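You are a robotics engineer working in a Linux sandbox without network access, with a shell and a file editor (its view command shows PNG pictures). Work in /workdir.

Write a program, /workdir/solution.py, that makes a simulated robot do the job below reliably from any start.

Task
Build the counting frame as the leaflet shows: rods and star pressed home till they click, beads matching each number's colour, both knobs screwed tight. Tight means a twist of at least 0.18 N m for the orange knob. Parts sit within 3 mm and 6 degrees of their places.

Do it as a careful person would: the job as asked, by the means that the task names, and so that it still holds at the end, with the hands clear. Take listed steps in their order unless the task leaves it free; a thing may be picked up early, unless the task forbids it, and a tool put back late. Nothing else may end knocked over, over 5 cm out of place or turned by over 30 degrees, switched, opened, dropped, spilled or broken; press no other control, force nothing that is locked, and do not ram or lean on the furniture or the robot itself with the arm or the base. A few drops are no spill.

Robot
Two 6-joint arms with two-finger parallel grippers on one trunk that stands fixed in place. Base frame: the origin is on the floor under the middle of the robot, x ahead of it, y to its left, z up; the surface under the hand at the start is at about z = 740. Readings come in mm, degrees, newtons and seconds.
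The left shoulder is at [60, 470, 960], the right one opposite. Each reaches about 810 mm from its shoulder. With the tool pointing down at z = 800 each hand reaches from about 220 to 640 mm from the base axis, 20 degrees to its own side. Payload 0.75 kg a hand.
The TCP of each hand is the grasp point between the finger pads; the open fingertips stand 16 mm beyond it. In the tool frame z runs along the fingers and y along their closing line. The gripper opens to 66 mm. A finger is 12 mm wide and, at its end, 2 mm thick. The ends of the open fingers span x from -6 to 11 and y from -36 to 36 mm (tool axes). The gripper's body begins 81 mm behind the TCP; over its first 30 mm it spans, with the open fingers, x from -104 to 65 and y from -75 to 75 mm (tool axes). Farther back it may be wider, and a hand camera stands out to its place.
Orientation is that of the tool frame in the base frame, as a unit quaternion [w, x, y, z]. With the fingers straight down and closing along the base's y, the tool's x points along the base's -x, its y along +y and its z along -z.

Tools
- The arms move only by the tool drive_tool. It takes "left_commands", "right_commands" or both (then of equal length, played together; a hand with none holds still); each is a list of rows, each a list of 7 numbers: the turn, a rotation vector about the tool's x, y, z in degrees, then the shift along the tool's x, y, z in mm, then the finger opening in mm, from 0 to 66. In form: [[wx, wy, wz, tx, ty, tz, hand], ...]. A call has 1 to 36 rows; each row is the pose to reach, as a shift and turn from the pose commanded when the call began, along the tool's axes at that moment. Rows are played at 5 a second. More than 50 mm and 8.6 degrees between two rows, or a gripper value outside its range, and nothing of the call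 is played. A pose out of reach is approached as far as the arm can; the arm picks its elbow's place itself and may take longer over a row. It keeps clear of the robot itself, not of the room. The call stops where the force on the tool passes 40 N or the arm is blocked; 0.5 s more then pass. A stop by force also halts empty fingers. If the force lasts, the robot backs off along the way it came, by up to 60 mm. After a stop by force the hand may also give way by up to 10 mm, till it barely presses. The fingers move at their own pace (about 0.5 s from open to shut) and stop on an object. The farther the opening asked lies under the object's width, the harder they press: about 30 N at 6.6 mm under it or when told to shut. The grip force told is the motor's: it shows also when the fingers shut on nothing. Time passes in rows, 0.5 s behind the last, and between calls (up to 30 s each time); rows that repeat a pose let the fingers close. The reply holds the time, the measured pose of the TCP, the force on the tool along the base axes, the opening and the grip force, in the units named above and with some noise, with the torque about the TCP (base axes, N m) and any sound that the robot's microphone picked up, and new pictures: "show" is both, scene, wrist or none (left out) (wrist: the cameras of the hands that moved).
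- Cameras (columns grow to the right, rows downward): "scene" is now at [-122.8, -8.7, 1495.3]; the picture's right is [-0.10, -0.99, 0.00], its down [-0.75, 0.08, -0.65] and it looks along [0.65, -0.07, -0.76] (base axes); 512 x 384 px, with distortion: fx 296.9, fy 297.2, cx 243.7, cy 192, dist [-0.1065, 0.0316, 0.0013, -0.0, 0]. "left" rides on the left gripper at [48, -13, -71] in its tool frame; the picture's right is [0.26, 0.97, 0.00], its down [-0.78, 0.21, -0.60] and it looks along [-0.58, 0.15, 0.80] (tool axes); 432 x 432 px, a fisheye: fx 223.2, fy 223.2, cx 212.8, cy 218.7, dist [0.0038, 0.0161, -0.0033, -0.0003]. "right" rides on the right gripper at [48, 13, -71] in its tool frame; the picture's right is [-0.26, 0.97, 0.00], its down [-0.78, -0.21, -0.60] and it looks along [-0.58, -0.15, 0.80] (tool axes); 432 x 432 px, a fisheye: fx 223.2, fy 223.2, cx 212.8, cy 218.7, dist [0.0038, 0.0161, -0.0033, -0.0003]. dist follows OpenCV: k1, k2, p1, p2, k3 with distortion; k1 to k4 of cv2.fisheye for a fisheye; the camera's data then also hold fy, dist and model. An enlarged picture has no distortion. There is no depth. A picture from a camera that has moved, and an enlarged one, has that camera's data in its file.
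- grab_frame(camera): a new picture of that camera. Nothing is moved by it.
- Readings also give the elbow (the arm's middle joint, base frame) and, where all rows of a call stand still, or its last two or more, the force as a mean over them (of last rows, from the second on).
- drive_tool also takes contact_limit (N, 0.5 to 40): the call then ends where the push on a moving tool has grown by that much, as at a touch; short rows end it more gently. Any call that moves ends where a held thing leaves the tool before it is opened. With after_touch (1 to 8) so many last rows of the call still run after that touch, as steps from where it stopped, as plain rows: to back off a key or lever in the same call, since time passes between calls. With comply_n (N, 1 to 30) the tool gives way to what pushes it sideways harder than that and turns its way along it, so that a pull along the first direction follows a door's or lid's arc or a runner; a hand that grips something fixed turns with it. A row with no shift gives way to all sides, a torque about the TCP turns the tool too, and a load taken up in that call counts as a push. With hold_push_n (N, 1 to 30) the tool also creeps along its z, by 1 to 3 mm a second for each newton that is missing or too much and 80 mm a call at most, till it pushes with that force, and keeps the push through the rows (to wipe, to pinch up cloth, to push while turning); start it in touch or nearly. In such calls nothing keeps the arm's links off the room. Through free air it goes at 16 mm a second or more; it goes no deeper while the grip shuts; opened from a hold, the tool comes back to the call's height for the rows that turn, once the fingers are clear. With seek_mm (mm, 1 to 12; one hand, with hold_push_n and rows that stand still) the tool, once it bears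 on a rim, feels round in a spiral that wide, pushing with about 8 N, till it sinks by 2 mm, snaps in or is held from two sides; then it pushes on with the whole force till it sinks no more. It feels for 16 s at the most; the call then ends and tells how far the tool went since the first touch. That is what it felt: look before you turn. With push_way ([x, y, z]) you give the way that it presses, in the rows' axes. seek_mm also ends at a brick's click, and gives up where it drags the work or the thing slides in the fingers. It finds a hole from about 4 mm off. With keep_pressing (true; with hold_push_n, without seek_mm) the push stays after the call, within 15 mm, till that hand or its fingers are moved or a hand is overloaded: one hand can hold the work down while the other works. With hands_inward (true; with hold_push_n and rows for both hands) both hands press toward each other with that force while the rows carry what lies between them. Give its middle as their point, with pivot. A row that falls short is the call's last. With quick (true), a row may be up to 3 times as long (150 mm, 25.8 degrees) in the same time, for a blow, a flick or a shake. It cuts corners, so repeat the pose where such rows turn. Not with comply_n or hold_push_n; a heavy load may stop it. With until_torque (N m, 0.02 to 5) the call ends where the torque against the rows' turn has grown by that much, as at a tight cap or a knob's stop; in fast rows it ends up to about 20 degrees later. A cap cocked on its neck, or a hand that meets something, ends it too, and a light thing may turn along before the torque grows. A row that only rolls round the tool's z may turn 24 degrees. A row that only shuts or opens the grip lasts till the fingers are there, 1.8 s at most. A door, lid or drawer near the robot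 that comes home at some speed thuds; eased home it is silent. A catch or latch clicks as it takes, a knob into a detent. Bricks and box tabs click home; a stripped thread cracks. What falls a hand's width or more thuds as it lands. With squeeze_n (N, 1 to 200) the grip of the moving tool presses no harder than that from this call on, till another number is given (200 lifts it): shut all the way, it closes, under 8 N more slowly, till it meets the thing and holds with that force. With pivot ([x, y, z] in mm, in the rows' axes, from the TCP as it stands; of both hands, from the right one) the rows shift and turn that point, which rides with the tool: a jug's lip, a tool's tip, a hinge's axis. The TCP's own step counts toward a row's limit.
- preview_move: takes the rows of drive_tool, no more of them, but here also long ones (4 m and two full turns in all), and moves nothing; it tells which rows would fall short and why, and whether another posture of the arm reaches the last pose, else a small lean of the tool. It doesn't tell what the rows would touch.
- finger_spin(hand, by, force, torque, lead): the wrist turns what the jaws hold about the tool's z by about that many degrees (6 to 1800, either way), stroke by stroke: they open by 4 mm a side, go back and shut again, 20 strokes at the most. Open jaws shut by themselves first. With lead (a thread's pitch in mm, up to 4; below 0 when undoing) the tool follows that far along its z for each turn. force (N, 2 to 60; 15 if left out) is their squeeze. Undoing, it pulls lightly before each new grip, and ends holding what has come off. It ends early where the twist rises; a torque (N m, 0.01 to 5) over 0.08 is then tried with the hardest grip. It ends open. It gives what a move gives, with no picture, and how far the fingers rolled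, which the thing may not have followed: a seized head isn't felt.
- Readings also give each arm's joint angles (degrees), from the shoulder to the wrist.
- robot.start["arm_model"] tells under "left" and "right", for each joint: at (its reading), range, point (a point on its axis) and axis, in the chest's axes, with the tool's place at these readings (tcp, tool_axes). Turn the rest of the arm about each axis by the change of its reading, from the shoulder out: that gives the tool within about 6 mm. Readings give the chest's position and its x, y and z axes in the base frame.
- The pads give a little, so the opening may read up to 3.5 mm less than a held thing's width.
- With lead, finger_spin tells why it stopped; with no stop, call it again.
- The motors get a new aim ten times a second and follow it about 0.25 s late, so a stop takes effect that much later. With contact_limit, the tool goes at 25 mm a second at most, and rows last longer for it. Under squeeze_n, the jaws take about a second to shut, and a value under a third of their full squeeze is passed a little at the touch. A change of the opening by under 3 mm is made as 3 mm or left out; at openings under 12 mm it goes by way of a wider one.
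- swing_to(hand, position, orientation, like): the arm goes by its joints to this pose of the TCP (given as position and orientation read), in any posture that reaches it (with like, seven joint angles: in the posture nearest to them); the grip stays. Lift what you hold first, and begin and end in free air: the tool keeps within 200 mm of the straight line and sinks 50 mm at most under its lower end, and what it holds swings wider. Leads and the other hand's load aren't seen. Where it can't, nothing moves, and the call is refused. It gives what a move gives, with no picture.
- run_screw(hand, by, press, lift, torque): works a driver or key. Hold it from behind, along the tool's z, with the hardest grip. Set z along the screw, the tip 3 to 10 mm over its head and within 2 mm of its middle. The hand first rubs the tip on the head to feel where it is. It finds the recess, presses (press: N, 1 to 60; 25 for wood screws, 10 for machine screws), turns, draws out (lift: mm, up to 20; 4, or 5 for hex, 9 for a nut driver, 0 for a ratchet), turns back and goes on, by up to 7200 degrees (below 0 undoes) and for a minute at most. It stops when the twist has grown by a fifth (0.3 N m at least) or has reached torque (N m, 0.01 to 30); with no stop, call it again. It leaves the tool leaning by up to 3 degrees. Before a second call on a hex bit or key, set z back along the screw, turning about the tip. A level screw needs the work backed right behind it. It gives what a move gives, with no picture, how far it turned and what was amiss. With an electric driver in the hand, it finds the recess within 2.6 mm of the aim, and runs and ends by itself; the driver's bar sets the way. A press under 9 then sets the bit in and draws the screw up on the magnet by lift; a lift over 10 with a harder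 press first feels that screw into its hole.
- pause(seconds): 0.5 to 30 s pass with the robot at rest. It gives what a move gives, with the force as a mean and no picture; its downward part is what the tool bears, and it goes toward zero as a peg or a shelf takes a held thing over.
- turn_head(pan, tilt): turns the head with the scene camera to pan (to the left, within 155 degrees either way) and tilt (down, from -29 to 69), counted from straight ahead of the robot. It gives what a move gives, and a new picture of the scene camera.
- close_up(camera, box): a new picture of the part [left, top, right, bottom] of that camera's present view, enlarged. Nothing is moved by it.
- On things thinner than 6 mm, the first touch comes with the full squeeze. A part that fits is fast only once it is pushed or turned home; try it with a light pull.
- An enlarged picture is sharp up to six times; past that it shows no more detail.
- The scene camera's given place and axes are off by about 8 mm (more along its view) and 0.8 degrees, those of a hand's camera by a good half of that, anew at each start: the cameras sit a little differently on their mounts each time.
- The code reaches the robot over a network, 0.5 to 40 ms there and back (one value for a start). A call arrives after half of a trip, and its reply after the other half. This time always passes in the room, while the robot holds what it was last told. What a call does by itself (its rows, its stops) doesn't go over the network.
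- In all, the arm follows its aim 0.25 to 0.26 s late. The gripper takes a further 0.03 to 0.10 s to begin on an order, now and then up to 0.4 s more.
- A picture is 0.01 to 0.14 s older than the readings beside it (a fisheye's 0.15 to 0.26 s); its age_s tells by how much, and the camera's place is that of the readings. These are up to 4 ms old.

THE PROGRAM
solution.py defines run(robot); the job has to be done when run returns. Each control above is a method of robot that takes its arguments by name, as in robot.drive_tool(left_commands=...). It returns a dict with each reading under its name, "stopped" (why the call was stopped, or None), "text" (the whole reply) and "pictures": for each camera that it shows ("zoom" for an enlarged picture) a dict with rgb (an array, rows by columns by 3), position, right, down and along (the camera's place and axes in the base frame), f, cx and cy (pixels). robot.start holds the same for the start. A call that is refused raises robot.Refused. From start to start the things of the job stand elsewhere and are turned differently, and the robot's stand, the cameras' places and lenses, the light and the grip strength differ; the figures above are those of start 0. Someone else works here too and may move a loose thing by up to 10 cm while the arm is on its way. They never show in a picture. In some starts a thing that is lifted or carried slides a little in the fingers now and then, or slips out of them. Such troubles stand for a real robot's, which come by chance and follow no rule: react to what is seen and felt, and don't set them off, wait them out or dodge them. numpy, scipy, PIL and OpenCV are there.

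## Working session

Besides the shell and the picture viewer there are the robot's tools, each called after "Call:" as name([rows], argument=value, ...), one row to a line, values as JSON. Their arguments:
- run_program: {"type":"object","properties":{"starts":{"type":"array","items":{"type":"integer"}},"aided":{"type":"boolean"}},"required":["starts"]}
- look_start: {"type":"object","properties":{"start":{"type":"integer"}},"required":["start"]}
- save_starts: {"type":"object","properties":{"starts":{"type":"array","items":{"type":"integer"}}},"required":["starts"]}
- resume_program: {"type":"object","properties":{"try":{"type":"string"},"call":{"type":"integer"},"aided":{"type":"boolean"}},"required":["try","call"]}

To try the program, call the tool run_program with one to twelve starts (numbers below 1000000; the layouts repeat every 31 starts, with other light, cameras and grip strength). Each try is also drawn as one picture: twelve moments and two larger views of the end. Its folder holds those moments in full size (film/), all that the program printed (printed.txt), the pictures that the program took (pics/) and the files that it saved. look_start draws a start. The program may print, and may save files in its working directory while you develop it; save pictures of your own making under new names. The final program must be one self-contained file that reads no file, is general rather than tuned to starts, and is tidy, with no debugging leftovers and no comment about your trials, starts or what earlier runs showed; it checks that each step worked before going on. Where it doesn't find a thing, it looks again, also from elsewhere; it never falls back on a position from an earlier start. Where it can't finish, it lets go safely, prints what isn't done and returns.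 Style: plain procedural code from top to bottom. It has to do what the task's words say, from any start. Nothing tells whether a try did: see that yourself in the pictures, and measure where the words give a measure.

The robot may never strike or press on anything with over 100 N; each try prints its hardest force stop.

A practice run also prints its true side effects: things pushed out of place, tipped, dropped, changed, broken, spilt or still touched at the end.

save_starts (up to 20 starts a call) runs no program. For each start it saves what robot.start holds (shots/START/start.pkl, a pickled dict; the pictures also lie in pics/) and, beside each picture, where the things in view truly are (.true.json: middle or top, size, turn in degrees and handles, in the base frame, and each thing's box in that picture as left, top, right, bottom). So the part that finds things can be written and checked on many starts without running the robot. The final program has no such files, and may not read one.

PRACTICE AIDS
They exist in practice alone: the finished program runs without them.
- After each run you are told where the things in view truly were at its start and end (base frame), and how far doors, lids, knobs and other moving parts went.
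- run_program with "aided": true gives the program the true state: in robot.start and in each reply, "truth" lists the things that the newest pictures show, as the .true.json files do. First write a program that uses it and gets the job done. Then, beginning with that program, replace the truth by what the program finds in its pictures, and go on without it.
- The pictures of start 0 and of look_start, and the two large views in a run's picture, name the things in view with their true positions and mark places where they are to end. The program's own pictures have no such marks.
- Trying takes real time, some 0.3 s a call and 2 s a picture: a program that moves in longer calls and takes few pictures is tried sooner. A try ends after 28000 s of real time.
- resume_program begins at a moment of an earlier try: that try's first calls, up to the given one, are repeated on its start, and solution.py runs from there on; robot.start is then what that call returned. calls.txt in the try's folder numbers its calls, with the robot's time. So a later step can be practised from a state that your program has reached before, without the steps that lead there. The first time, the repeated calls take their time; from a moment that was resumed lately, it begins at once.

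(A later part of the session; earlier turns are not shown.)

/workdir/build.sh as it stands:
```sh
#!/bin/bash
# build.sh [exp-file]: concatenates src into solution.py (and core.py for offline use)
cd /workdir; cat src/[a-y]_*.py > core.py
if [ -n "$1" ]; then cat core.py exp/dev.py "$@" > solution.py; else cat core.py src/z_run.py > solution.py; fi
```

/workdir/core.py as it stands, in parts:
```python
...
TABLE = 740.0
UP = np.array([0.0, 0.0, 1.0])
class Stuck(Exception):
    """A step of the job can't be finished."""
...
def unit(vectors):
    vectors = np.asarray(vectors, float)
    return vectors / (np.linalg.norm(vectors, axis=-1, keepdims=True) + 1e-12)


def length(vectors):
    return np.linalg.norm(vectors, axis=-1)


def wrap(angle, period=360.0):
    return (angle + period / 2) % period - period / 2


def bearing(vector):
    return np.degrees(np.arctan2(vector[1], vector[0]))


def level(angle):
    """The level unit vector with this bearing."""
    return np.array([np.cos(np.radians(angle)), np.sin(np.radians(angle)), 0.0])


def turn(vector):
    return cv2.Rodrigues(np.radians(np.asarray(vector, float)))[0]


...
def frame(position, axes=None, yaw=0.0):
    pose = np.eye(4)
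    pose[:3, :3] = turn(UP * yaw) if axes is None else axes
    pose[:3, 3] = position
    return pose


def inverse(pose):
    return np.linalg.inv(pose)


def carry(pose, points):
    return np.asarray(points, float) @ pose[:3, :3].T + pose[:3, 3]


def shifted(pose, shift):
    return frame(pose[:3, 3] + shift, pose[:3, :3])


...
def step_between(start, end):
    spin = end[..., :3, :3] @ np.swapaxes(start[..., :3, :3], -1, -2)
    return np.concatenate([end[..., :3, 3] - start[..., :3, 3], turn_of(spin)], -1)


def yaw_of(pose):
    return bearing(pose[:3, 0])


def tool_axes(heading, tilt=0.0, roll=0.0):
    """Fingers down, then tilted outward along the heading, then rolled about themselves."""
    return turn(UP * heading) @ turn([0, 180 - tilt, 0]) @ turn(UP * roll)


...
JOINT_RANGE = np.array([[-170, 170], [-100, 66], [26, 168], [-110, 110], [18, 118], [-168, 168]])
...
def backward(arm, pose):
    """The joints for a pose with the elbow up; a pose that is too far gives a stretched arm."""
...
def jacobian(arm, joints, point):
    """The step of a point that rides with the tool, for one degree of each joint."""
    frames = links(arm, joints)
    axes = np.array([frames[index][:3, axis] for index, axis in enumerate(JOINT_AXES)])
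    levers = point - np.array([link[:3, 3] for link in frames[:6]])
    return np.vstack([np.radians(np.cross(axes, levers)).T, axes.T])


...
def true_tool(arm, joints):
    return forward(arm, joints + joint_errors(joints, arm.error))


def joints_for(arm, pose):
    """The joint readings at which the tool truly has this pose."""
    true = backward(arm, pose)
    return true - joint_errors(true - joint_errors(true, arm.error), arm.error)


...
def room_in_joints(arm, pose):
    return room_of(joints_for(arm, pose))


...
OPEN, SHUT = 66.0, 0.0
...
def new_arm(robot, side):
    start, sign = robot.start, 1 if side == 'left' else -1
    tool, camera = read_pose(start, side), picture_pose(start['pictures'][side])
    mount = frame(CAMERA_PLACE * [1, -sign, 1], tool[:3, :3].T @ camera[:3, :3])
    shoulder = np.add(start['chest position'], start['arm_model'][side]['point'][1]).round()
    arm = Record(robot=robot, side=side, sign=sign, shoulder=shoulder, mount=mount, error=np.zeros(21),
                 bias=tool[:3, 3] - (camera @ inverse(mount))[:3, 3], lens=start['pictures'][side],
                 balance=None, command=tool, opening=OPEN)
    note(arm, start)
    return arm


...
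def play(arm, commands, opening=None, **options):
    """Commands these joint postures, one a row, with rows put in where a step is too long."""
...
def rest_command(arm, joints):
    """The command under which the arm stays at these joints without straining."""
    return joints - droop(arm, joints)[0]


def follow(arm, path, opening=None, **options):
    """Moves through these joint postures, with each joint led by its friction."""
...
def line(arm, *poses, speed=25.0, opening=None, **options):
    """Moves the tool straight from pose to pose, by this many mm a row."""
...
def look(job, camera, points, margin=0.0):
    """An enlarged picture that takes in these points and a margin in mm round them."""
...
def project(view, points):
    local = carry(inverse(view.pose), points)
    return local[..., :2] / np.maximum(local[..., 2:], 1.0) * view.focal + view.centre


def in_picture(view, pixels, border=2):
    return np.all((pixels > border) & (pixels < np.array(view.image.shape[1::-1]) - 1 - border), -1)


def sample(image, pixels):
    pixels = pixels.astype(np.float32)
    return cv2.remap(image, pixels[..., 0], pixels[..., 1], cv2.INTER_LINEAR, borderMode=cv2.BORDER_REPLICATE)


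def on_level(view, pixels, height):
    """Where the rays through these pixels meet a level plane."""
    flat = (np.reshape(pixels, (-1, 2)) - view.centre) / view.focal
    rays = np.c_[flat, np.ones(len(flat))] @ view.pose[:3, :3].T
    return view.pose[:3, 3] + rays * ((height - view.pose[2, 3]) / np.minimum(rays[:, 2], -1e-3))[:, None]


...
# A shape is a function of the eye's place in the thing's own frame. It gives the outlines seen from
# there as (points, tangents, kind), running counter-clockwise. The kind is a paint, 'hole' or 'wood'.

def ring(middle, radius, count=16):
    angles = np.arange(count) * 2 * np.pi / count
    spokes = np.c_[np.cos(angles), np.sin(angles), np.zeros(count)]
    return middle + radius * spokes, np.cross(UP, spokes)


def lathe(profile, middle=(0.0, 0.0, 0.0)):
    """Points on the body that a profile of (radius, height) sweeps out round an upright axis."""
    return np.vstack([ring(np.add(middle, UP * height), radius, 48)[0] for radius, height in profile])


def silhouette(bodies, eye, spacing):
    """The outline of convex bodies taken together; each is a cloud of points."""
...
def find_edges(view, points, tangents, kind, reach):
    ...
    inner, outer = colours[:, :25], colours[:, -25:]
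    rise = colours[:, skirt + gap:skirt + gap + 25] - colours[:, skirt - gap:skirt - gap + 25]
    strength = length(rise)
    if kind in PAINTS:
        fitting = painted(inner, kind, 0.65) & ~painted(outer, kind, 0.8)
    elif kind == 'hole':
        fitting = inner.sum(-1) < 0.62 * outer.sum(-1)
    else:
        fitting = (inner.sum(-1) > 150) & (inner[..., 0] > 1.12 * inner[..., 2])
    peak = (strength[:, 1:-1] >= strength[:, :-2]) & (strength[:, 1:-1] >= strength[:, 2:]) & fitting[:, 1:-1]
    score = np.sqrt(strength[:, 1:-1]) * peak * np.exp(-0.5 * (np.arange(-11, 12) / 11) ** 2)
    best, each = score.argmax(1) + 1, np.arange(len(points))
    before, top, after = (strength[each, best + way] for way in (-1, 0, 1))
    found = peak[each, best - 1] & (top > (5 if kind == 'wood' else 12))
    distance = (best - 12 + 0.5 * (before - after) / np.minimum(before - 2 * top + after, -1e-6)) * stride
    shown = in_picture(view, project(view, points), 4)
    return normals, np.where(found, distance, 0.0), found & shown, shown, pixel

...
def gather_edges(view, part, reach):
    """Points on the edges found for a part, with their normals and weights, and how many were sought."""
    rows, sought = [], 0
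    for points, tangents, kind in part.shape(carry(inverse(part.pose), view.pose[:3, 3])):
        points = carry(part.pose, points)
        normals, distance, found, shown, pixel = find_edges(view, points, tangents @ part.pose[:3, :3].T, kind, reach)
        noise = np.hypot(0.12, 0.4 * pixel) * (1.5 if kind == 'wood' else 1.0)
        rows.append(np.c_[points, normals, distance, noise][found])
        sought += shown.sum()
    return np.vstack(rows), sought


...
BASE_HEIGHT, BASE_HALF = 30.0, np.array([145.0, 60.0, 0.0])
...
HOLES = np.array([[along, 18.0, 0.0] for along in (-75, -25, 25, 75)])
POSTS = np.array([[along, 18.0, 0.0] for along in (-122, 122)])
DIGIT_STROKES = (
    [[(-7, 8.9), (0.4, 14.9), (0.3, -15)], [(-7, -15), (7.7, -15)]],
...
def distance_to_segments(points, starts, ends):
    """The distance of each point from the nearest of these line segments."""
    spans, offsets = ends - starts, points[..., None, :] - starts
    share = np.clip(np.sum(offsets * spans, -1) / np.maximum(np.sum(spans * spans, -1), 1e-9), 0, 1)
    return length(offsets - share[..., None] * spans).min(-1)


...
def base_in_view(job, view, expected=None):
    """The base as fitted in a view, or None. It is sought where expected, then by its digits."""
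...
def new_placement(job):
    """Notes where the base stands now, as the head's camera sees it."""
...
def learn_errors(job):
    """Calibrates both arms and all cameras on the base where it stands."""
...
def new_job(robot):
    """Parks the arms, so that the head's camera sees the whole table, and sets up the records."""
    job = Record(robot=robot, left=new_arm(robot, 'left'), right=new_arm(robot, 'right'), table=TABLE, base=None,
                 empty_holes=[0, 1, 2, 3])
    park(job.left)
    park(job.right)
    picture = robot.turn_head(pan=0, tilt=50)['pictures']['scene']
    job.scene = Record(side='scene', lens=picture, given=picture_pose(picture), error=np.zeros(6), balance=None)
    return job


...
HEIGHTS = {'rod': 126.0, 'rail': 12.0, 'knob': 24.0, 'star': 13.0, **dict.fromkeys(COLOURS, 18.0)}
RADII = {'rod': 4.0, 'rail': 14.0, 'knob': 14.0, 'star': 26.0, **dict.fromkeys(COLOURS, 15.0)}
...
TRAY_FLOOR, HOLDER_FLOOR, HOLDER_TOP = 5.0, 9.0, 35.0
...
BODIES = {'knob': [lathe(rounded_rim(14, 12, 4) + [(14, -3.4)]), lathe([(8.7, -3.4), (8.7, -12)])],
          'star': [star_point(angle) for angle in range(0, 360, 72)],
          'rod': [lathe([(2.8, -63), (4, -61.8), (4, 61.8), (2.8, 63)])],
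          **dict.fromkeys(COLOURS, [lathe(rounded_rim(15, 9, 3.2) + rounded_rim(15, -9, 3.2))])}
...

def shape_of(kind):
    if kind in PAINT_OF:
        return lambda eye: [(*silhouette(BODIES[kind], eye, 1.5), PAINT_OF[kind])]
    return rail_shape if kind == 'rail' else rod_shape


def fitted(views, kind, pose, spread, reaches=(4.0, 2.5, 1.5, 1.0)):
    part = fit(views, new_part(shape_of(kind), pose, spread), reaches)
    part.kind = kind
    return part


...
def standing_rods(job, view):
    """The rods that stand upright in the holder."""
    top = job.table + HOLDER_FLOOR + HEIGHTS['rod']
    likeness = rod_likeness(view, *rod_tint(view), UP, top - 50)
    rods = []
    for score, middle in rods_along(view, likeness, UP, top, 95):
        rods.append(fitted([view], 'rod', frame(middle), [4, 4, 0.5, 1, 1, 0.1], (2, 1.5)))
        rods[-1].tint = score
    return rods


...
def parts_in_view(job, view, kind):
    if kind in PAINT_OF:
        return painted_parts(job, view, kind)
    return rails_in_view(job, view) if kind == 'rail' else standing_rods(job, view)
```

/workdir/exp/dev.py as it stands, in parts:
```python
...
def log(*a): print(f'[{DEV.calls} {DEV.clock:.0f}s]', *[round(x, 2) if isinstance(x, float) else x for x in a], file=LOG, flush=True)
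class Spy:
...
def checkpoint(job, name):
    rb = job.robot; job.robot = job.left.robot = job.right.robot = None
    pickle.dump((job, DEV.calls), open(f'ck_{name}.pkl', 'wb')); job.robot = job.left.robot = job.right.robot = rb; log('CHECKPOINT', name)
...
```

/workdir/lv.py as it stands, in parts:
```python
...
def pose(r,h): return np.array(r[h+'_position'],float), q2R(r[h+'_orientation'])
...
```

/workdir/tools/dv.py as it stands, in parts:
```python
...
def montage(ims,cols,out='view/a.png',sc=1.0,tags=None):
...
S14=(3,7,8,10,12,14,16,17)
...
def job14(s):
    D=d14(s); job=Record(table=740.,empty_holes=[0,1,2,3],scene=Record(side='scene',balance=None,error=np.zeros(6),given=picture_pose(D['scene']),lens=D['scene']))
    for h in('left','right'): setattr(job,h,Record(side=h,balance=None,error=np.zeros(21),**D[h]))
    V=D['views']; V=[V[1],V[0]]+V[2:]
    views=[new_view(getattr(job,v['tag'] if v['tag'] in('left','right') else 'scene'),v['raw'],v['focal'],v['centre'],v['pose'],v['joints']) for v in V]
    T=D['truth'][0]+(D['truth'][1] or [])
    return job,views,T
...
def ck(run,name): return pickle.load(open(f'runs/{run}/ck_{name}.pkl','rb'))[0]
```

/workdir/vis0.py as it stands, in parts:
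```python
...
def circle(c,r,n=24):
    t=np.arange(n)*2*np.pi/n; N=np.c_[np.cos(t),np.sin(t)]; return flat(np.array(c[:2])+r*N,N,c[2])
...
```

```bash
cd /workdir; python3 - <<'E'
s=open('src/f_parts.py').read()
s=s.replace("""        rods.append(fitted([view], 'rod', frame(middle), [4, 4, 0.5, 1, 1, 0.1], (2, 1.5)))
        rods[-1].tint = score
    return rods
""","""        rods.append(fitted([view], 'rod', frame(middle), [4, 4, 0.5, 1, 1, 0.1], (2, 1.5)))
        rods[-1].support *= min(score / 8, 1.0)
    return [rod for rod in rods if rod.support > 0.35 and rod.pose[0, 3] > 330]
""")
s=s.replace("""          'rod': [lathe(""","""          'post': [lathe([(9, -90), (9, -19.8), (8.2, -19)]), lathe([(4, -19), (4, -1.2), (2.8, 0)])],
          'rod': [lathe(""")
s=s.replace("""def shape_of(kind):""","""def post_shape(eye):
    \"\"\"The outline of a post with its stud; its frame lies in the stud's tip.\"\"\"
    points, tangents = silhouette(BODIES['post'], eye, 1.0)
    stud, shaft = points[:, 2] > -17, (points[:, 2] < -17) & (points[:, 2] > -85) & (np.arange(len(points)) % 2 == 0)
    return [(points[stud], tangents[stud], 'steel'), (points[shaft], tangents[shaft], 'wood')]


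def shape_of(kind):""")
s=s.replace("return rail_shape if kind == 'rail' else rod_shape","return {'rail': rail_shape, 'rod': rod_shape, 'post': post_shape}[kind]")
open('src/f_parts.py','w').write(s)
s=open('src/c_vision.py').read()
s=s.replace("""    else:
        fitting = (inner.sum(-1) > 150)""","""    elif kind == 'steel':
        fitting = (inner[..., 0] < 1.3 * inner[..., 2] + 10) & (outer[..., 0] > 1.2 * outer[..., 2])
    else:
        fitting = (inner.sum(-1) > 150)""").replace("a paint, 'hole' or 'wood'","a paint, 'hole', 'steel' or 'wood'")
s=s.replace("""        rows.append(np.c_[points, normals, distance, noise][found])""","""        rows.append(np.c_[points, normals, distance, noise][found])""")
s=s.replace("""    for points, tangents, kind in part.shape(carry(inverse(part.pose), view.pose[:3, 3])):
        points = carry""","""    for points, tangents, kind in part.shape(carry(inverse(part.pose), view.pose[:3, 3])):
        if not len(points):
            continue
        points = carry""").replace("rows, sought = [], 0","rows, sought = [np.zeros((0, 8))], 0")
open('src/c_vision.py','w').write(s)
s=open('src/d_base.py').read()
s=s.replace("DIGIT_STROKES = (","POST_TOP, STUD_TOP = 98.0, 117.0\nDIGIT_STROKES = (",1)
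open('src/d_base.py','w').write(s)
s=open('src/e_calibration.py').read()
s=s.replace("empty_holes=[0, 1, 2, 3])","empty_holes=[0, 1, 2, 3], loose=[], built=[], rims=np.zeros((0, 4)), holder=np.zeros((0, 4)))")
open('src/e_calibration.py','w').write(s)
s=open('src/b_motion.py').read()
s=s.replace("balance=None, command=tool, opening=OPEN)","balance=None, command=tool, opening=OPEN, load=None)")
open('src/b_motion.py','w').write(s)
E
cat > src/g_survey.py <<'E'


# ---------------------------------------------------------------- what lies on the table
# Obstacles are rows of balls: x, y, z and radius.

TILES = ((545, 0), (545, -340), (545, 340), (330, -230), (330, 230))
PLATFORM_EDGE, PLATFORM_TOP, LEAFLET_EDGE = 180.0, 835.0, 715.0


def balls(points, radius):
    points = np.reshape(points, (-1, 3))
    return np.c_[points, np.full(len(points), radius)]


def grid(*ticks):
    return np.array(list(itertools.product(*ticks)), float)


def balls_of(kind):
    if kind == 'rod':
        return balls(grid([0], [0], np.linspace(-59, 59, 21)), 4.0)
    if kind == 'rail':
        return balls(np.vstack([grid(np.linspace(-129, 129, 31), [-8, 8], [0]), UP * 9]), 6.2)
    half = HEIGHTS[kind] / 2 - 3
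    return balls([ring(UP * height, RADII[kind] - 3, 14)[0] for height in (-half, 0, half)], 3.2)


BALLS = {kind: balls_of(kind) for kind in HEIGHTS}
BLOCK_BALLS = balls(grid(np.linspace(-138, 138, 24), np.linspace(-53, 53, 10), [-7]), 7.5)
POST_BALLS = np.vstack([balls(grid([0], [0], np.arange(5, 92, 7)), 9.5), balls(grid([0], [0], np.arange(95, 114, 6)), 4.5)])


def placed(pose, cloud):
    return np.c_[carry(pose, cloud[:, :3]), cloud[:, 3]]


def obstacles(job, without=None):
    """All that a hand has to keep clear of, but for one part or one post, given by its number."""
    clouds = [job.rims, job.holder, placed(job.base, BLOCK_BALLS)]
    clouds += [placed(job.base @ frame(post), POST_BALLS) for number, post in enumerate(POSTS) if number is not without]
    clouds += [placed(job.base @ part.pose, BALLS[part.kind]) for part in job.built if part is not without]
    clouds += [placed(part.pose, BALLS[part.kind]) for part in job.loose if part is not without]
    return np.vstack(clouds)


def tray_rims(job, views):
    """The rims of the white trays, from the table as seen from above."""
    cell, near = 4.0, 230.0
    xs, ys = np.arange(near, LEAFLET_EDGE - 20, cell), np.arange(-640, 640, cell)
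    places = grid(xs, ys, [job.table + 17]).reshape(len(xs), len(ys), 3)
    white = np.zeros(places.shape[:2], np.uint8)
    for view in views:
        colours = sample(view.image, project(view, places))
        white |= in_picture(view, project(view, places)) & (colours[..., 2] > 0.8 * colours[..., 0]) & (colours.min(-1) > 75)
    rims = [np.zeros((0, 4))]
    for contour in cv2.findContours(cv2.morphologyEx(white, cv2.MORPH_OPEN, np.ones((3, 3))), cv2.RETR_EXTERNAL, cv2.CHAIN_APPROX_SIMPLE)[0]:
        if cv2.contourArea(contour) * cell ** 2 > 12000:
            corners = cv2.boxPoints(cv2.minAreaRect(contour))[:, ::-1] * cell + [near, -640]
            corners += 6 * unit(corners.mean(0) - corners)
            for start, end in zip(corners, np.roll(corners, 1, 0)):
                points = np.linspace(start, end, int(length(end - start) / 9) + 2)
                points = points[(points[:, 0] < xs[-1] - 12) | (abs(end[0] - start[0]) > 100)]
                rims.append(balls(np.c_[points, np.full(len(points), job.table + 11)], 7.0))
    return np.vstack(rims)


def on_the_frame(job, view, part):
    """Whether what looks like a part is rather something of the frame itself."""
    x, y, _ = np.abs(carry(inverse(job.base), part.pose[:3, 3]))
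    if part.kind == 'rail':
        return x < BASE_HALF[0] and y < 45
    columns = carry(job.base, np.vstack([POSTS, HOLES[[hole for hole in range(4) if hole not in job.empty_holes]]]))
    feet, tops = project(view, columns), project(view, columns + UP * STUD_TOP)
    spot = project(view, part.pose[:3, 3])
    gap = distance_to_segments(spot, feet, tops) * length(part.pose[:3, 3] - view.pose[:3, 3]) / view.focal
    flat = np.abs(carry(inverse(job.base), on_level(view, spot, job.base[2, 3]))[0])
    return gap < 16 or (part.kind == 'rod' and bool(np.all(flat[:2] < BASE_HALF[:2])))


def note_holder(job):
    """Takes the holder to lie under the row of standing rods, once all four are seen."""
    rods = np.array([part.pose[:3, 3] for part in job.loose if part.kind == 'rod' and part.pose[2, 2] > 0.9])
    if len(rods) == 4:
        way = np.linalg.svd(rods - rods.mean(0))[2][0]
        middle = np.append(rods.mean(0)[:2], job.table + HOLDER_TOP - 8)
        job.holder = balls(middle + grid(np.arange(-92, 93, 11.5), [-8, 8]) @ [way, np.cross(UP, way)], 8.5)


def survey(job):
    """Looks the whole table over with the head's camera and notes the loose parts and the trays."""
    views = [look(job, job.scene, grid([x - 175, x + 185], [y - 175, y + 175], [job.table, job.table + 60])) for x, y in TILES]
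    job.rims, job.loose = tray_rims(job, views), []
    for kind, count in {'rod': 4, 'rail': 1, 'knob': 2, 'star': 1, 'purple': 1, 'blue': 2, 'red': 3, 'green': 4}.items():
        found = [part for view in views for part in parts_in_view(job, view, kind)
                 if part.pose[0, 3] < LEAFLET_EDGE + 10 and not on_the_frame(job, view, part)]
        kept = []
        for part in sorted(found, key=lambda part: -part.support * min(part.count, 40)):
            if all(length(part.pose[:3, 3] - other.pose[:3, 3]) > 20 for other in kept):
                kept.append(part)
        job.loose += kept[:count - sum(part.kind == kind for part in job.built)]
    note_holder(job)
E
cat > src/h_hand.py <<'E'


# ---------------------------------------------------------------- moving among things

FINGER_BOXES = np.array([[[-7, 0, 4], [9, 4, 16]], [[-11, 0, -20], [13, 9, 4]], [[-18, 0, -48], [18, 16, -20]], [[-26, 0, -81], [26, 25, -48]]], float)
BODY_BOXES = np.array([[[34, -26, -100], [63, 26, -58]], [[-45, -75, -112], [65, 75, -81]], [[-104, -30, -140], [-45, 30, -88]],
                       [[-55, -55, -260], [65, 55, -112]]], float)
CORNERS = grid([0, 1], [0, 1], [0, 1])


def hand_boxes(opening, load=None):
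    """The hand and what it holds, as the low and high corners of boxes in the tool's frame."""
    finger = FINGER_BOXES + [0, opening / 2, 0]
    boxes = [finger, np.sort(finger * [1, -1, 1], 1), BODY_BOXES]
    if load:
        cloud = placed(load.grip, BALLS[load.kind][::2])
        boxes.append(np.stack([cloud[:, :3] - cloud[:, 3:], cloud[:, :3] + cloud[:, 3:]], 1))
    return np.vstack(boxes)


def clearance(pose, boxes, cloud):
    """How far the hand at this pose stays from the obstacles and from the robot's platform."""
    local = carry(inverse(pose), cloud[:, :3])
    near = np.all((local > boxes[:, 0].min(0) - 40) & (local < boxes[:, 1].max(0) + 40), 1)
    outside = np.maximum(np.maximum(boxes[:, 0] - local[near, None], local[near, None] - boxes[:, 1]), 0)
    corners = carry(pose, boxes[:, None, 0] + CORNERS * (boxes[:, None, 1] - boxes[:, None, 0]))
    platform = np.maximum(corners[..., 0] - PLATFORM_EDGE, corners[..., 2] - PLATFORM_TOP).min()
    return min(np.min(length(outside) - cloud[near, 3:], initial=30.0), platform)


def lowest(pose, boxes):
    return carry(pose, boxes[:, None, 0] + CORNERS * (boxes[:, None, 1] - boxes[:, None, 0]))[..., 2].min()


def raised(arm, pose, height):
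    """The joints for this pose lifted to a height, and drawn in as far as the arm's reach asks."""
    inward = level(bearing(arm.shoulder - pose[:3, 3]))
    for back in range(0, 200, 15):
        joints = joints_for(arm, shifted(pose, UP * max(height - pose[2, 3], 0) + inward * back))
        if joints[2] > JOINT_RANGE[2, 0] or height <= pose[2, 3]:
            break
    return joints


def between(start, end, stride=3.5):
    count = int(np.max(np.abs(end - start) * [1, 1, 1, 0.6, 0.6, 0.5]) / stride) + 1
    return list(np.linspace(start, end, count + 1)[1:])


def travel(job, arm, goal, opening=None):
    """Goes to a pose in free air by the lowest way that is clear of everything."""
    cloud, boxes = obstacles(job), hand_boxes(arm.width if arm.load else max(arm.width, opening or 0), arm.load)
    ends = min(clearance(pose, boxes, cloud) for pose in (arm.tool, goal))
    ways = []
    for height in np.arange(min(arm.tool[2, 3], goal[2, 3]), job.table + 380, 25):
        stops = [arm.joints, raised(arm, arm.tool, height), raised(arm, goal, height), joints_for(arm, goal)]
        path = [joints for start, end in zip(stops, stops[1:]) if np.abs(end - start).max() > 0.05 for joints in between(start, end)] or stops[-1:]
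        poses = true_tool(arm, np.array([fine for start, end in zip([arm.joints] + path, path) for fine in between(start, end, 1.5)]))
        room = min(min(clearance(pose, boxes, cloud), lowest(pose, boxes) - job.table - 8) for pose in poses)
        ways.append((min(room, 18, ends - 1) + min(min(map(room_of, path)) + 4, 0), -height, path))
        if ways[-1][0] >= min(18, ends - 1):
            break
    return follow(arm, max(ways, key=lambda way: way[:2])[2], opening)


def commanded(arm):
    return backward(arm, arm.command)


def trim(arm, goal, point, tolerance=0.25, twist=False):
    """Brings a point of the tool's frame over its place at the goal pose, by the wrist's joints alone.
    They follow small changes, in which the arm's larger joints would stick. Gives the miss that is left."""
    for attempt in range(5):
        miss = (carry(goal, point) - carry(arm.tool, point))[:2]
        spin = step_between(arm.tool, goal)[3:]
        if attempt == 4 or (length(miss) < tolerance and not (twist and abs(spin[2]) > 0.2)):
            return length(miss)
        slopes = jacobian(arm, arm.joints, carry(arm.tool, point))[[0, 1, 3, 4, 5], 3:]
        weights = np.array([1, 1, 0.2, 0.2, 2.0 if twist else 0.1])
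        change = np.linalg.lstsq(slopes * weights[:, None], np.r_[miss, spin] * weights, rcond=None)[0]
        if play(arm, [commanded(arm) + np.r_[0, 0, 0, np.clip(change, -3, 3)]] * 3):
            return length(miss)


def settle(arm, goal, point=(0.0, 0.0, 0.0), tolerance=0.25, twist=False):
    """Goes straight to a pose nearby, and exactly so with one point of the tool's frame."""
    aim = goal
    for _ in range(3):
        if line(arm, aim, speed=12.0):
            return 99.0
        miss = carry(goal, point) - carry(arm.tool, point)
        if length(miss[:2]) < 2.5 and abs(miss[2]) < 1.5:
            break
        aim = shifted(aim, 0.7 * miss)
    return trim(arm, goal, point, tolerance, twist)


def set_grip(arm, opening):
    return play(arm, [commanded(arm) if arm.command is not None else rest_command(arm, arm.joints)] * 2, opening)


def pinches(arm, place, tilt):
    """Tool axes with a level closing line and this tilt, from all sides that the arm may come from."""
    swivels = range(-150, 151, 15) if tilt == 0 else range(-90, 91, 15)
    return [tool_axes(bearing(place - arm.shoulder) + swivel, tilt) for swivel in swivels]


def ease(arm, poses):
    """A mark for how well the arm's joints manage these poses; it falls steeply near their limits."""
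    joints = np.array([joints_for(arm, pose) for pose in poses])
    room = min(map(room_of, joints))
    return min(room, 12) / 4 + 3 * min(room - 2, 0) - np.abs(joints[:, 3]).max() / 50 - np.abs(joints[:, 5]).max() / 150
E
cat > src/i_drag.py <<'E'


# ---------------------------------------------------------------- bringing the base within reach
# The base is too far off for upright work and too heavy to lift. Drawn by a post, it follows like a trailer.

TRAILER = 225.0
PULLS = np.array([[post, heading, distance] for post in (0, 1) for heading in range(0, 360, 15) for distance in (20, 45, 80, 130, 190)], float)


def spots(states, points):
    """Where points of the base's top lie for states of x, y and yaw, as complex numbers."""
    return (states[..., 0] + 1j * states[..., 1])[..., None] + np.exp(1j * np.radians(states[..., 2:])) * (points[..., 0] + 1j * points[..., 1])


def pulled(states, pulls, share=1.0):
    """The states after pulls of post, heading and distance."""
    post = (POSTS[:, 0] + 1j * POSTS[:, 1])[pulls[..., 0].astype(int)]
    yaw, heading = np.radians(states[..., 2]), np.radians(pulls[..., 1])
    skew = wrap(yaw + np.angle(post) - heading, 2 * np.pi)
    turned = yaw + 2 * np.arctan(np.tan(skew / 2) * np.exp(-share * pulls[..., 2] / TRAILER)) - skew
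    middle = states[..., 0] + 1j * states[..., 1] + share * pulls[..., 2] * np.exp(1j * heading) + post * (np.exp(1j * yaw) - np.exp(1j * turned))
    return np.stack([middle.real, middle.imag, np.degrees(turned)], -1)


def crowding(states, cloud):
    """How far the base, with a margin round it, reaches into things or beyond the free part of the table."""
    local = (cloud[:, 0] + 1j * cloud[:, 1] - spots(states, np.zeros((1, 2)))) * np.exp(-1j * np.radians(states[..., 2:]))
    depth = np.minimum(BASE_HALF[0] - np.abs(local.real), BASE_HALF[1] - np.abs(local.imag)) + cloud[:, 3] + 12
    corners = spots(states, grid([-1, 1], [-1, 1]) * BASE_HALF[:2]).real
    return np.maximum.reduce([depth.max(-1, initial=0), 215 - corners.min(-1), corners.max(-1) - LEAFLET_EDGE])


def astray(states, goal):
    """How far the posts are from a row across the table with its middle at the goal."""
    ends = spots(states, POSTS * [1, 0, 0]) - complex(*goal)
    return np.minimum(*(np.abs(ends - way * 1j * POSTS[:, 0]).max(-1) for way in (1, -1)))


def plan_pull(job, goal):
    """The first of the few pulls that best bring the base to the goal."""
    cloud = np.vstack([job.rims[::2], *(placed(part.pose, BALLS[part.kind])[::5] for part in job.loose)])
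    states, firsts, costs, best = job.placements[-1][None], np.zeros(1, int), np.zeros(1), []
    cloud = cloud[(np.abs(cloud[:, 1]) < 420) & (cloud[:, 2] < job.table + BASE_HEIGHT + 10)]
    for depth in range(5):
        before, pull = np.divmod(np.arange(len(states) * len(PULLS)), len(PULLS))
        after = pulled(states[before], PULLS[pull])
        hitch = np.stack([spots(state, POSTS[PULLS[pull, 0].astype(int), None])[:, 0] for state in (states[before], after)])
        reach = np.minimum(*(np.abs(hitch - complex(*arm.shoulder[:2])).max(0) for arm in (job.left, job.right)))
        swung = np.abs(after[:, 2] - states[before, 2])
        cost = costs[before] + 14 + 0.03 * PULLS[pull, 2] + 0.15 * np.maximum(reach - 620, 0) + 0.3 * swung * (swung > 25)
        order = np.argsort(np.where((reach < 715) & (swung < 36), cost + astray(after, goal), np.inf))[:1500]
        order = order[(reach[order] < 715) & (swung[order] < 36)]
        start = crowding(states, cloud)[before[order]]
        for share in (0.33, 0.67, 1.0):
            cost[order] += 1.5 * np.maximum(crowding(pulled(states[before[order]], PULLS[pull[order]], share), cloud) - start * (1 - share), 0)
        order = order[np.argsort(cost[order] + astray(after[order], goal))]
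        order = order[np.sort(np.unique(np.round(after[order] / [20, 20, 8]), axis=0, return_index=True)[1])][:120]
        if not len(order):
            break
        states, firsts, costs = after[order], (pull[order] if depth == 0 else firsts[before[order]]), cost[order]
        best += zip(costs + 3 * np.maximum(astray(states, goal) - 12, 0), firsts)
    if not best:
        raise Stuck('neither post of the base is within reach')
    return PULLS[min(best)[1]]


def plan_post_grip(job, pull):
    """The arm and the poses at which it takes the post and lets it go."""
    number, way = int(pull[0]), level(pull[1]) * pull[2]
    post, cloud, plans = carry(job.base, POSTS[number]), obstacles(job, number), []
    own, swung = placed(frame(post), POST_BALLS), pulled(job.placements[-1], pull)[2] - job.placements[-1][2]
    for arm, tilt, height in itertools.product((job.left, job.right), (0, 15, 30, 45), (35, 50, 65, 82)):
        if length(post[:2] - arm.shoulder[:2]) > 760:
            continue
        for axes in pinches(arm, post, tilt):
            start = frame(post + UP * height, axes)
            end = frame(start[:3, 3] + way, turn(UP * swung) @ axes)
            mark = ease(arm, [start, end, shifted(start, UP * (160 - height)), shifted(end, UP * (160 - height))])
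            mark += 3 * abs(axes[:, 1] @ unit(way)) - height / 25
            if mark > max([plan[0] for plan in plans], default=-60):
                room = min(clearance(start, hand_boxes(40), cloud), clearance(start, hand_boxes(40)[8:], own))
                plans.append((mark + 1.5 * min(room - 6, 0), arm, start, end))
    if not plans:
        raise Stuck('no hand can take the base by a post')
    return max(plans, key=lambda plan: plan[0])[1:]


def pull_base(job, pull):
    """Makes one pull, unless the post is no longer where it was seen."""
    arm, start, end = plan_post_grip(job, pull)
    other = job.right if arm is job.left else job.left
    if other.tool[1, 3] * other.sign < 380:
        retire(job, other)
    above = UP * (job.base[2, 3] + 160 - start[2, 3])
    travel(job, arm, shifted(start, above), 40.0)
    tip = job.base @ frame(POSTS[int(pull[0])] + UP * STUD_TOP)
    post = fitted([look(job, arm, carry(tip, [[0, 0, 0], [0, 0, -50]]), 20)], 'post', tip, [5, 5, 1, 1, 1, 0.1], (7, 4, 2.5, 1.5, 1))
    log('post', arm.side, 'support', post.support, 'shift', post.pose[:3, 3] - tip[:3, 3], 'joints', arm.joints)
    if post.support > 0.3:
        shift = (post.pose[:3, 3] - tip[:3, 3]) * [1, 1, 0]
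        if settle(arm, shifted(start, shift), tolerance=1.5) < 4:
            set_grip(arm, SHUT)
            log('grip', arm.width)
            if 12 < arm.width < 22:
                line(arm, shifted(end, shift), speed=10.0)
                log('pulled', step_between(shifted(end, shift), arm.tool), arm.width, arm.force)
                play(arm, [rest_command(arm, arm.joints)])
            set_grip(arm, 40.0)
        line(arm, shifted(arm.tool, above))
    return arm


def retire(job, arm):
    """Takes a hand out of the other's way and out of the head's view."""
    travel(job, arm, frame([250, arm.sign * 430, TABLE + 320], tool_axes(0)))


def bring_base(job, goal):
    """Draws the base till it stands across the table with its middle at the goal."""
    for _ in range(14):
        if astray(job.placements[-1], goal) < 24:
            return
        pull = plan_pull(job, goal)
        log('state', job.placements[-1], 'pull', pull, 'expect', pulled(job.placements[-1], pull))
        retire(job, pull_base(job, pull))
        new_placement(job)
    raise Stuck('the base could not be brought within reach')
E
./build.sh exp/e4.py; cat > tools/drag.py <<'E'
import sys; sys.path.insert(0,'/workdir'); sys.path.insert(0,'/workdir/tools')
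from dv import *
import core,time
core.log=print
J=ck('016_start0','cal'); ims=[]; rng=np.random.default_rng(0)
for s in S14:
    job,views,T=job14(s); job.left,job.right=J.left,J.right; job.left.load=job.right.load=None; job.built=[]; job.holder=np.zeros((0,4))
    b=base_in_view(job,views[5]); job.base=frame([*b.pose[:2,3],770],yaw=yaw_of(b.pose)); job.placements=[np.array([*b.pose[:2,3],yaw_of(b.pose)])]
    it=iter(views[:5]); core.look=lambda *a:next(it); survey(job)
    im=np.full((330,620,3),255,np.uint8); px=lambda x,y:(int(310-y/2),int(400-x/2))
    for x,y,z,r in obstacles(job): cv2.circle(im,px(x,y),int(r/2),(150,150,150),-1)
    out=[]; t=time.time()
    for goal in ((285,-10),(285,-125)):
      for k in range(12):
        st=job.placements[-1]; c=spots(st,np.array([[-145,-60],[145,-60],[145,60],[-145,60.]])); cv2.polylines(im,[np.array([px(p.real,p.imag) for p in c])],True,(255,0,0) if goal[1]>-50 else (0,0,255),1)
        if astray(st,goal)<24: break
        pull=plan_pull(job,goal); arm,a,e=plan_post_grip(job,pull); out.append(f"{arm.side[0]}{pull.astype(int)} t{np.degrees(np.arccos(-a[2,2])):.0f} h{a[2,3]-770:.0f} c{abs(a[:3,1]@level(pull[1])):.1f} r{min(room_in_joints(arm,a),room_in_joints(arm,e)):.0f}")
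        core.TRAILER=rng.uniform(180,290); st=pulled(st,pull)+rng.normal(size=3)*[3,3,1]; core.TRAILER=225.
        job.placements.append(st); job.base=frame([*st[:2],770],yaw=st[2])
      out.append('|')
    print(s,round(time.time()-t,1),len(job.loose),*out); ims.append(im)
montage(ims,2,tags=S14)
E
python3 tools/drag.py
```

```text
3 1.7 18 r[  1 135 190] t30 h35 c0.8 r14 l[  0 195 130] t30 h35 c0.9 r16 l[ 1 15 20] t0 h50 c1.0 r28 l[  0 225  80] t30 h35 c1.0 r13 | l[  1 285  80] t0 h50 c1.0 r30 r[  0 255  45] t0 h50 c1.0 r21 |
7 6.2 18 r[  1 120 130] t15 h50 c1.0 r22 l[  0 240  45] t15 h50 c1.0 r20 r[ 1 90 45] t15 h50 c0.9 r23 l[  0 270  20] t15 h50 c0.9 r24 l[  0 285  20] t30 h35 c1.0 r21 r[  1 105  20] t0 h50 c1.0 r14 r[  1 255  20] t30 h35 c1.0 r23 l[  0 240  20] t15 h50 c1.0 r21 l[ 0 90 20] t30 h35 c1.0 r16 r[  1 105  20] t0 h50 c1.0 r14 r[  1 285  20] t0 h50 c1.0 r15 r[  1 270  20] t0 h50 c1.0 r15 | r[  1 270  45] t0 h50 c1.0 r19 r[ 1 60 20] t0 h50 c1.0 r21 r[  1 255  20] t0 h50 c1.0 r20 l[  0 225  20] t30 h35 c1.0 r11 r[  1 195  20] t0 h50 c1.0 r25 l[ 0 75 20] t30 h35 c1.0 r12 l[  0 285  20] t30 h35 c1.0 r14 r[ 1 75 20] t0 h50 c1.0 r25 l[  0 255  20] t30 h35 c1.0 r14 r[ 1 90 20] t0 h50 c1.0 r26 l[  0 270  20] t30 h35 c0.9 r13 l[ 0 90 20] t30 h35 c0.9 r13 |
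8 2.0 18 l[  0 165 130] t0 h50 c1.0 r23 l[  1 225 130] t30 h35 c1.0 r14 r[  1 180  80] t15 h50 c1.0 r14 l[  1 225 130] t30 h35 c1.0 r12 l[  0 180  80] t0 h50 c1.0 r29 | l[  0 270  80] t0 h50 c1.0 r25 r[  1 270  20] t0 h50 c1.0 r23 |
10 2.3 18 l[  0 195 130] t15 h50 c1.0 r17 r[  1 165 130] t15 h50 c0.9 r14 r[  1 195 130] t0 h50 c1.0 r21 r[  0 135  20] t30 h35 c1.0 r8 l[  0 180  80] t0 h50 c1.0 r30 l[ 1  0 20] t30 h35 c0.9 r15 | r[  1 285  80] t0 h50 c1.0 r27 l[  0 240  45] t0 h50 c1.0 r22 |
12 2.3 18 l[  1 210 130] t30 h35 c1.0 r13 r[  0 120  80] t30 h35 c1.0 r12 r[  0 135 130] t30 h35 c1.0 r8 r[  1 285  20] t0 h50 c1.0 r31 r[  0 165  80] t30 h35 c1.0 r14 | l[  0 255  45] t0 h50 c1.0 r33 r[  1 270  80] t0 h50 c1.0 r22 |
14 1.5 18 r[  1 165  80] t30 h35 c0.9 r11 l[  0 195 190] t30 h35 c0.7 r15 l[  0 165  80] t0 h50 c1.0 r24 r[  0 180  45] t30 h35 c0.9 r13 | r[  1 270 130] t0 h50 c1.0 r24 |
16 2.3 18 r[  0 180 130] t0 h50 c1.0 r24 r[  1 165  80] t30 h35 c0.9 r11 r[  0 270 130] t0 h50 c1.0 r20 r[  1 120 130] t15 h50 c1.0 r22 r[  1 120  80] t30 h35 c1.0 r15 | r[  0 255  45] t0 h50 c1.0 r26 l[  1 285  80] t0 h50 c1.0 r24 |
17 1.6 18 r[  1 180 130] t30 h35 c0.6 r11 r[  1 165  80] t0 h50 c1.0 r22 l[  0 180 130] t15 h50 c1.0 r18 l[  0 180  80] t0 h50 c1.0 r29 | l[  0 270 130] t0 h50 c1.0 r19 |
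```

View /workdir/view/a.png

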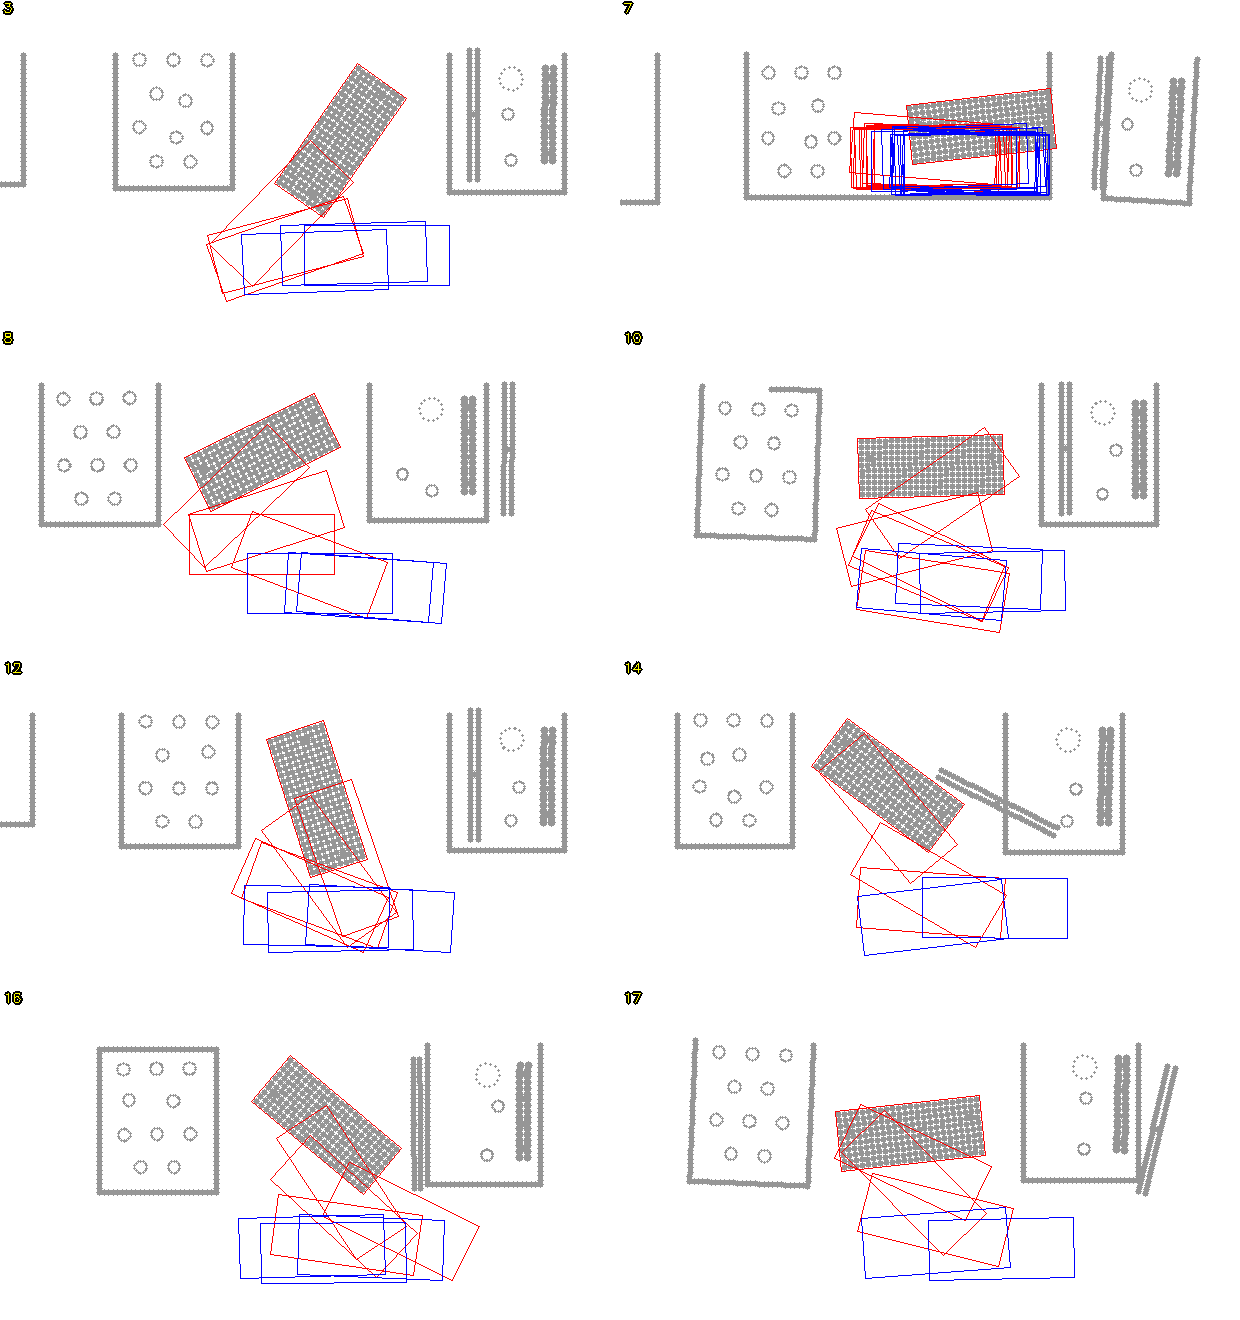

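```bash
cd /workdir; python3 - <<'E'
s=open('src/g_survey.py').read()
a=s.index('def tray_rims'); b=s.index('def on_the_frame')
new='''def tray_rims(job, views):
    """The rims of the white trays, from the near part of the table as seen from above."""
    cell = 4.0
    xs, ys = np.arange(230, 600, cell), np.arange(-620, 620, cell)
    places = grid(xs, ys, [job.table + 17]).reshape(len(xs), len(ys), 3)
    white = np.zeros(places.shape[:2], np.uint8)
    for view in views:
        colours = sample(view.image, project(view, places))
        white |= in_picture(view, project(view, places)) & (colours[..., 2] > 0.8 * colours[..., 0]) & (colours.min(-1) > 75)
    rims = [np.zeros((0, 4))]
    for contour in cv2.findContours(cv2.morphologyEx(white, cv2.MORPH_OPEN, np.ones((3, 3))), cv2.RETR_EXTERNAL, cv2.CHAIN_APPROX_SIMPLE)[0]:
        corners = cv2.boxPoints(cv2.minAreaRect(contour))[:, ::-1] * cell + [xs[0], ys[0]]
        one, other = np.c_[corners[np.argsort(corners[:, 0])[:2]], np.full(2, job.table + 11)]
        if cv2.contourArea(contour) * cell ** 2 > 8000 and 150 < length(other - one) < 320:
            across = unit(other - one)
            back = np.cross(across, UP) * np.sign(across[1])
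            corners = np.array([one, other, other, one]) + 7 * np.outer([1, -1, -1, 1], across) + np.outer([9, 9, TRAY_DEPTH, TRAY_DEPTH], back)
            rims += [balls(np.linspace(start, end, 32), 7.0) for start, end in zip(corners, np.roll(corners, 1, 0))]
    return np.vstack(rims)


'''
s=s[:a]+new+s[b:]
s=s.replace("PLATFORM_EDGE, PLATFORM_TOP, LEAFLET_EDGE = 180.0, 835.0, 715.0","PLATFORM_EDGE, PLATFORM_TOP, LEAFLET_EDGE, TRAY_DEPTH = 180.0, 835.0, 715.0, 312.0")
open('src/g_survey.py','w').write(s)
E
cat > exp/e5.py <<'E'
def run(robot):
    robot = Spy(robot)
    try:
        job = new_job(robot); learn_errors(job); survey(job); checkpoint(job, 'cal')
        log([(p.kind, p.pose[:3, 3].round(), round(p.support, 2)) for p in job.loose])
        bring_base(job, (285, -10)); log('end', job.placements[-1]); checkpoint(job, 'A')
    except Exception: log(traceback.format_exc())
E
./build.sh exp/e5.py; python3 tools/drag.py | cut -c1-200 | head -2
```

```text
3 1.9 18 r[  1 135 190] t30 h35 c0.8 r14 l[  0 195 130] t30 h35 c0.9 r16 l[ 1 15 20] t0 h50 c1.0 r28 l[  0 225  80] t30 h35 c1.0 r13 | l[  1 285  80] t0 h50 c1.0 r30 r[  0 255  45] t0 h50 c1.0 r21 |
7 1.6 18 l[  0 210 130] t30 h35 c1.0 r9 r[  1 150 190] t0 h50 c1.0 r15 r[  1 135 130] t0 h50 c1.0 r31 l[  0 240  80] t0 h50 c1.0 r32 | r[  1 255  80] t0 h50 c1.0 r25 l[  0 255  45] t0 h50 c1.0 r22 |
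```

Call:
run_program(starts=[0,3])

```text
start 0: the program ran to its end; ended at 49 s after 48 calls; force stops 0; side effects: none; picture: runs/018_start0/film.png
truly, at the start (base frame, mm): counting frame base middle [506.0, 61.0, 813.0], turned -25.0 degrees; purple bead middle [570.0, 311.0, 754.0], turned -87.0 degrees; blue bead middle [434.0, 369.0, 754.0], turned -87.0 degrees; blue bead middle [634.0, 348.0, 754.0], turned -87.0 degrees; red bead middle [502.0, 340.0, 754.0], turned -87.0 degrees; red bead middle [638.0, 282.0, 754.0], turned -87.0 degrees; red bead middle [498.0, 406.0, 754.0], turned -87.0 degrees; green bead middle [438.0, 304.0, 754.0], turned -87.0 degrees; green bead middle [630.0, 414.0, 754.0], turned -87.0 degrees; green bead middle [506.0, 275.0, 754.0], turned -87.0 degrees; green bead middle [566.0, 377.0, 754.0], turned -87.0 degrees; top rail middle [524.0, -163.0, 761.0], turned -17.0 degrees; bead rod middle [476.0, -383.0, 812.0], turned -90.0 degrees; bead rod middle [526.0, -383.0, 812.0], turned -90.0 degrees; bead rod middle [576.0, -383.0, 812.0], turned -90.0 degrees; bead rod middle [626.0, -384.0, 812.0], turned -90.0 degrees
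truly, at the end (base frame, mm): counting frame base middle [506.0, 61.0, 813.0], turned -25.0 degrees; purple bead middle [570.0, 311.0, 754.0], turned -87.0 degrees; blue bead middle [434.0, 369.0, 754.0], turned -87.0 degrees; blue bead middle [634.0, 348.0, 754.0], turned -87.0 degrees; red bead middle [502.0, 340.0, 754.0], turned -87.0 degrees; red bead middle [638.0, 282.0, 754.0], turned -87.0 degrees; red bead middle [498.0, 406.0, 754.0], turned -87.0 degrees; green bead middle [438.0, 304.0, 754.0], turned -87.0 degrees; green bead middle [630.0, 414.0, 754.0], turned -87.0 degrees; green bead middle [506.0, 275.0, 754.0], turned -87.0 degrees; green bead middle [566.0, 377.0, 754.0], turned -87.0 degrees; top rail middle [524.0, -163.0, 761.0], turned -17.0 degrees; bead rod middle [476.0, -383.0, 812.0], turned -90.0 degrees; bead rod middle [526.0, -383.0, 812.0], turned -90.0 degrees; bead rod middle [576.0, -383.0, 812.0], turned -90.0 degrees; bead rod middle [626.0, -384.0, 812.0], turned -90.0 degrees

start 3: the program ran to its end; ended at 49 s after 48 calls; force stops 0; side effects: none; picture: runs/018_start3/film.png
truly, at the start (base frame, mm): counting frame base middle [517.0, -68.0, 813.0], turned 145.0 degrees; purple bead middle [580.0, 236.0, 754.0], turned 95.0 degrees; blue bead middle [461.0, 293.0, 754.0], turned -90.0 degrees; blue bead middle [659.0, 260.0, 754.0], turned -90.0 degrees; red bead middle [508.0, 254.0, 754.0], turned 74.0 degrees; red bead middle [659.0, 194.0, 754.0], turned -90.0 degrees; red bead middle [527.0, 326.0, 754.0], turned -90.0 degrees; green bead middle [461.0, 227.0, 754.0], turned -90.0 degrees; green bead middle [659.0, 326.0, 754.0], turned -90.0 degrees; green bead middle [527.0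, 194.0, 754.0], turned -90.0 degrees; green bead middle [593.0, 293.0, 754.0], turned -90.0 degrees; top rail middle [560.0, -330.0, 763.0], turned 0.0 degrees; bead rod middle [485.0, -478.0, 812.0], turned -90.0 degrees; bead rod middle [535.0, -478.0, 812.0], turned -90.0 degrees; bead rod middle [585.0, -478.0, 812.0], turned -90.0 degrees; bead rod middle [635.0, -478.0, 812.0], turned -90.0 degrees
truly, at the end (base frame, mm): counting frame base middle [517.0, -68.0, 813.0], turned 145.0 degrees; purple bead middle [580.0, 236.0, 754.0], turned 95.0 degrees; blue bead middle [461.0, 293.0, 754.0], turned -90.0 degrees; blue bead middle [659.0, 260.0, 754.0], turned -90.0 degrees; red bead middle [508.0, 254.0, 754.0], turned 74.0 degrees; red bead middle [659.0, 194.0, 754.0], turned -90.0 degrees; red bead middle [527.0, 326.0, 754.0], turned -90.0 degrees; green bead middle [461.0, 227.0, 754.0], turned -90.0 degrees; green bead middle [659.0, 326.0, 754.0], turned -90.0 degrees; green bead middle [527.0, 194.0, 754.0], turned -90.0 degrees; green bead middle [593.0, 293.0, 754.0], turned -90.0 degrees; top rail middle [560.0, -330.0, 763.0], turned 0.0 degrees; bead rod middle [485.0, -478.0, 812.0], turned -90.0 degrees; bead rod middle [535.0, -478.0, 812.0], turned -90.0 degrees; bead rod middle [585.0, -478.0, 812.0], turned -90.0 degrees; bead rod middle [635.0, -478.0, 812.0], turned -90.0 degrees
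```

```bash
cd /workdir; tail -12 runs/018_start0/log.txt | cut -c1-900
```

```text
[48 48s] Traceback (most recent call last):
  File "solution.py", line 1231, in run
    job = new_job(robot); learn_errors(job); survey(job); checkpoint(job, 'cal')
                                                          ~~~~~~~~~~^^^^^^^^^^^^
  File "solution.py", line 1218, in checkpoint
    pickle.dump((job, DEV.calls), open(f'ck_{name}.pkl', 'wb')); job.robot = job.left.robot = job.right.robot = rb; log('CHECKPOINT', name)
    ~~~~~~~~~~~^^^^^^^^^^^^^^^^^^^^^^^^^^^^^^^^^^^^^^^^^^^^^^^^
_pickle.PicklingError: Can't pickle <function rod_shape at 0x7f49ff550680>: import of module '<run_path>' failed
```

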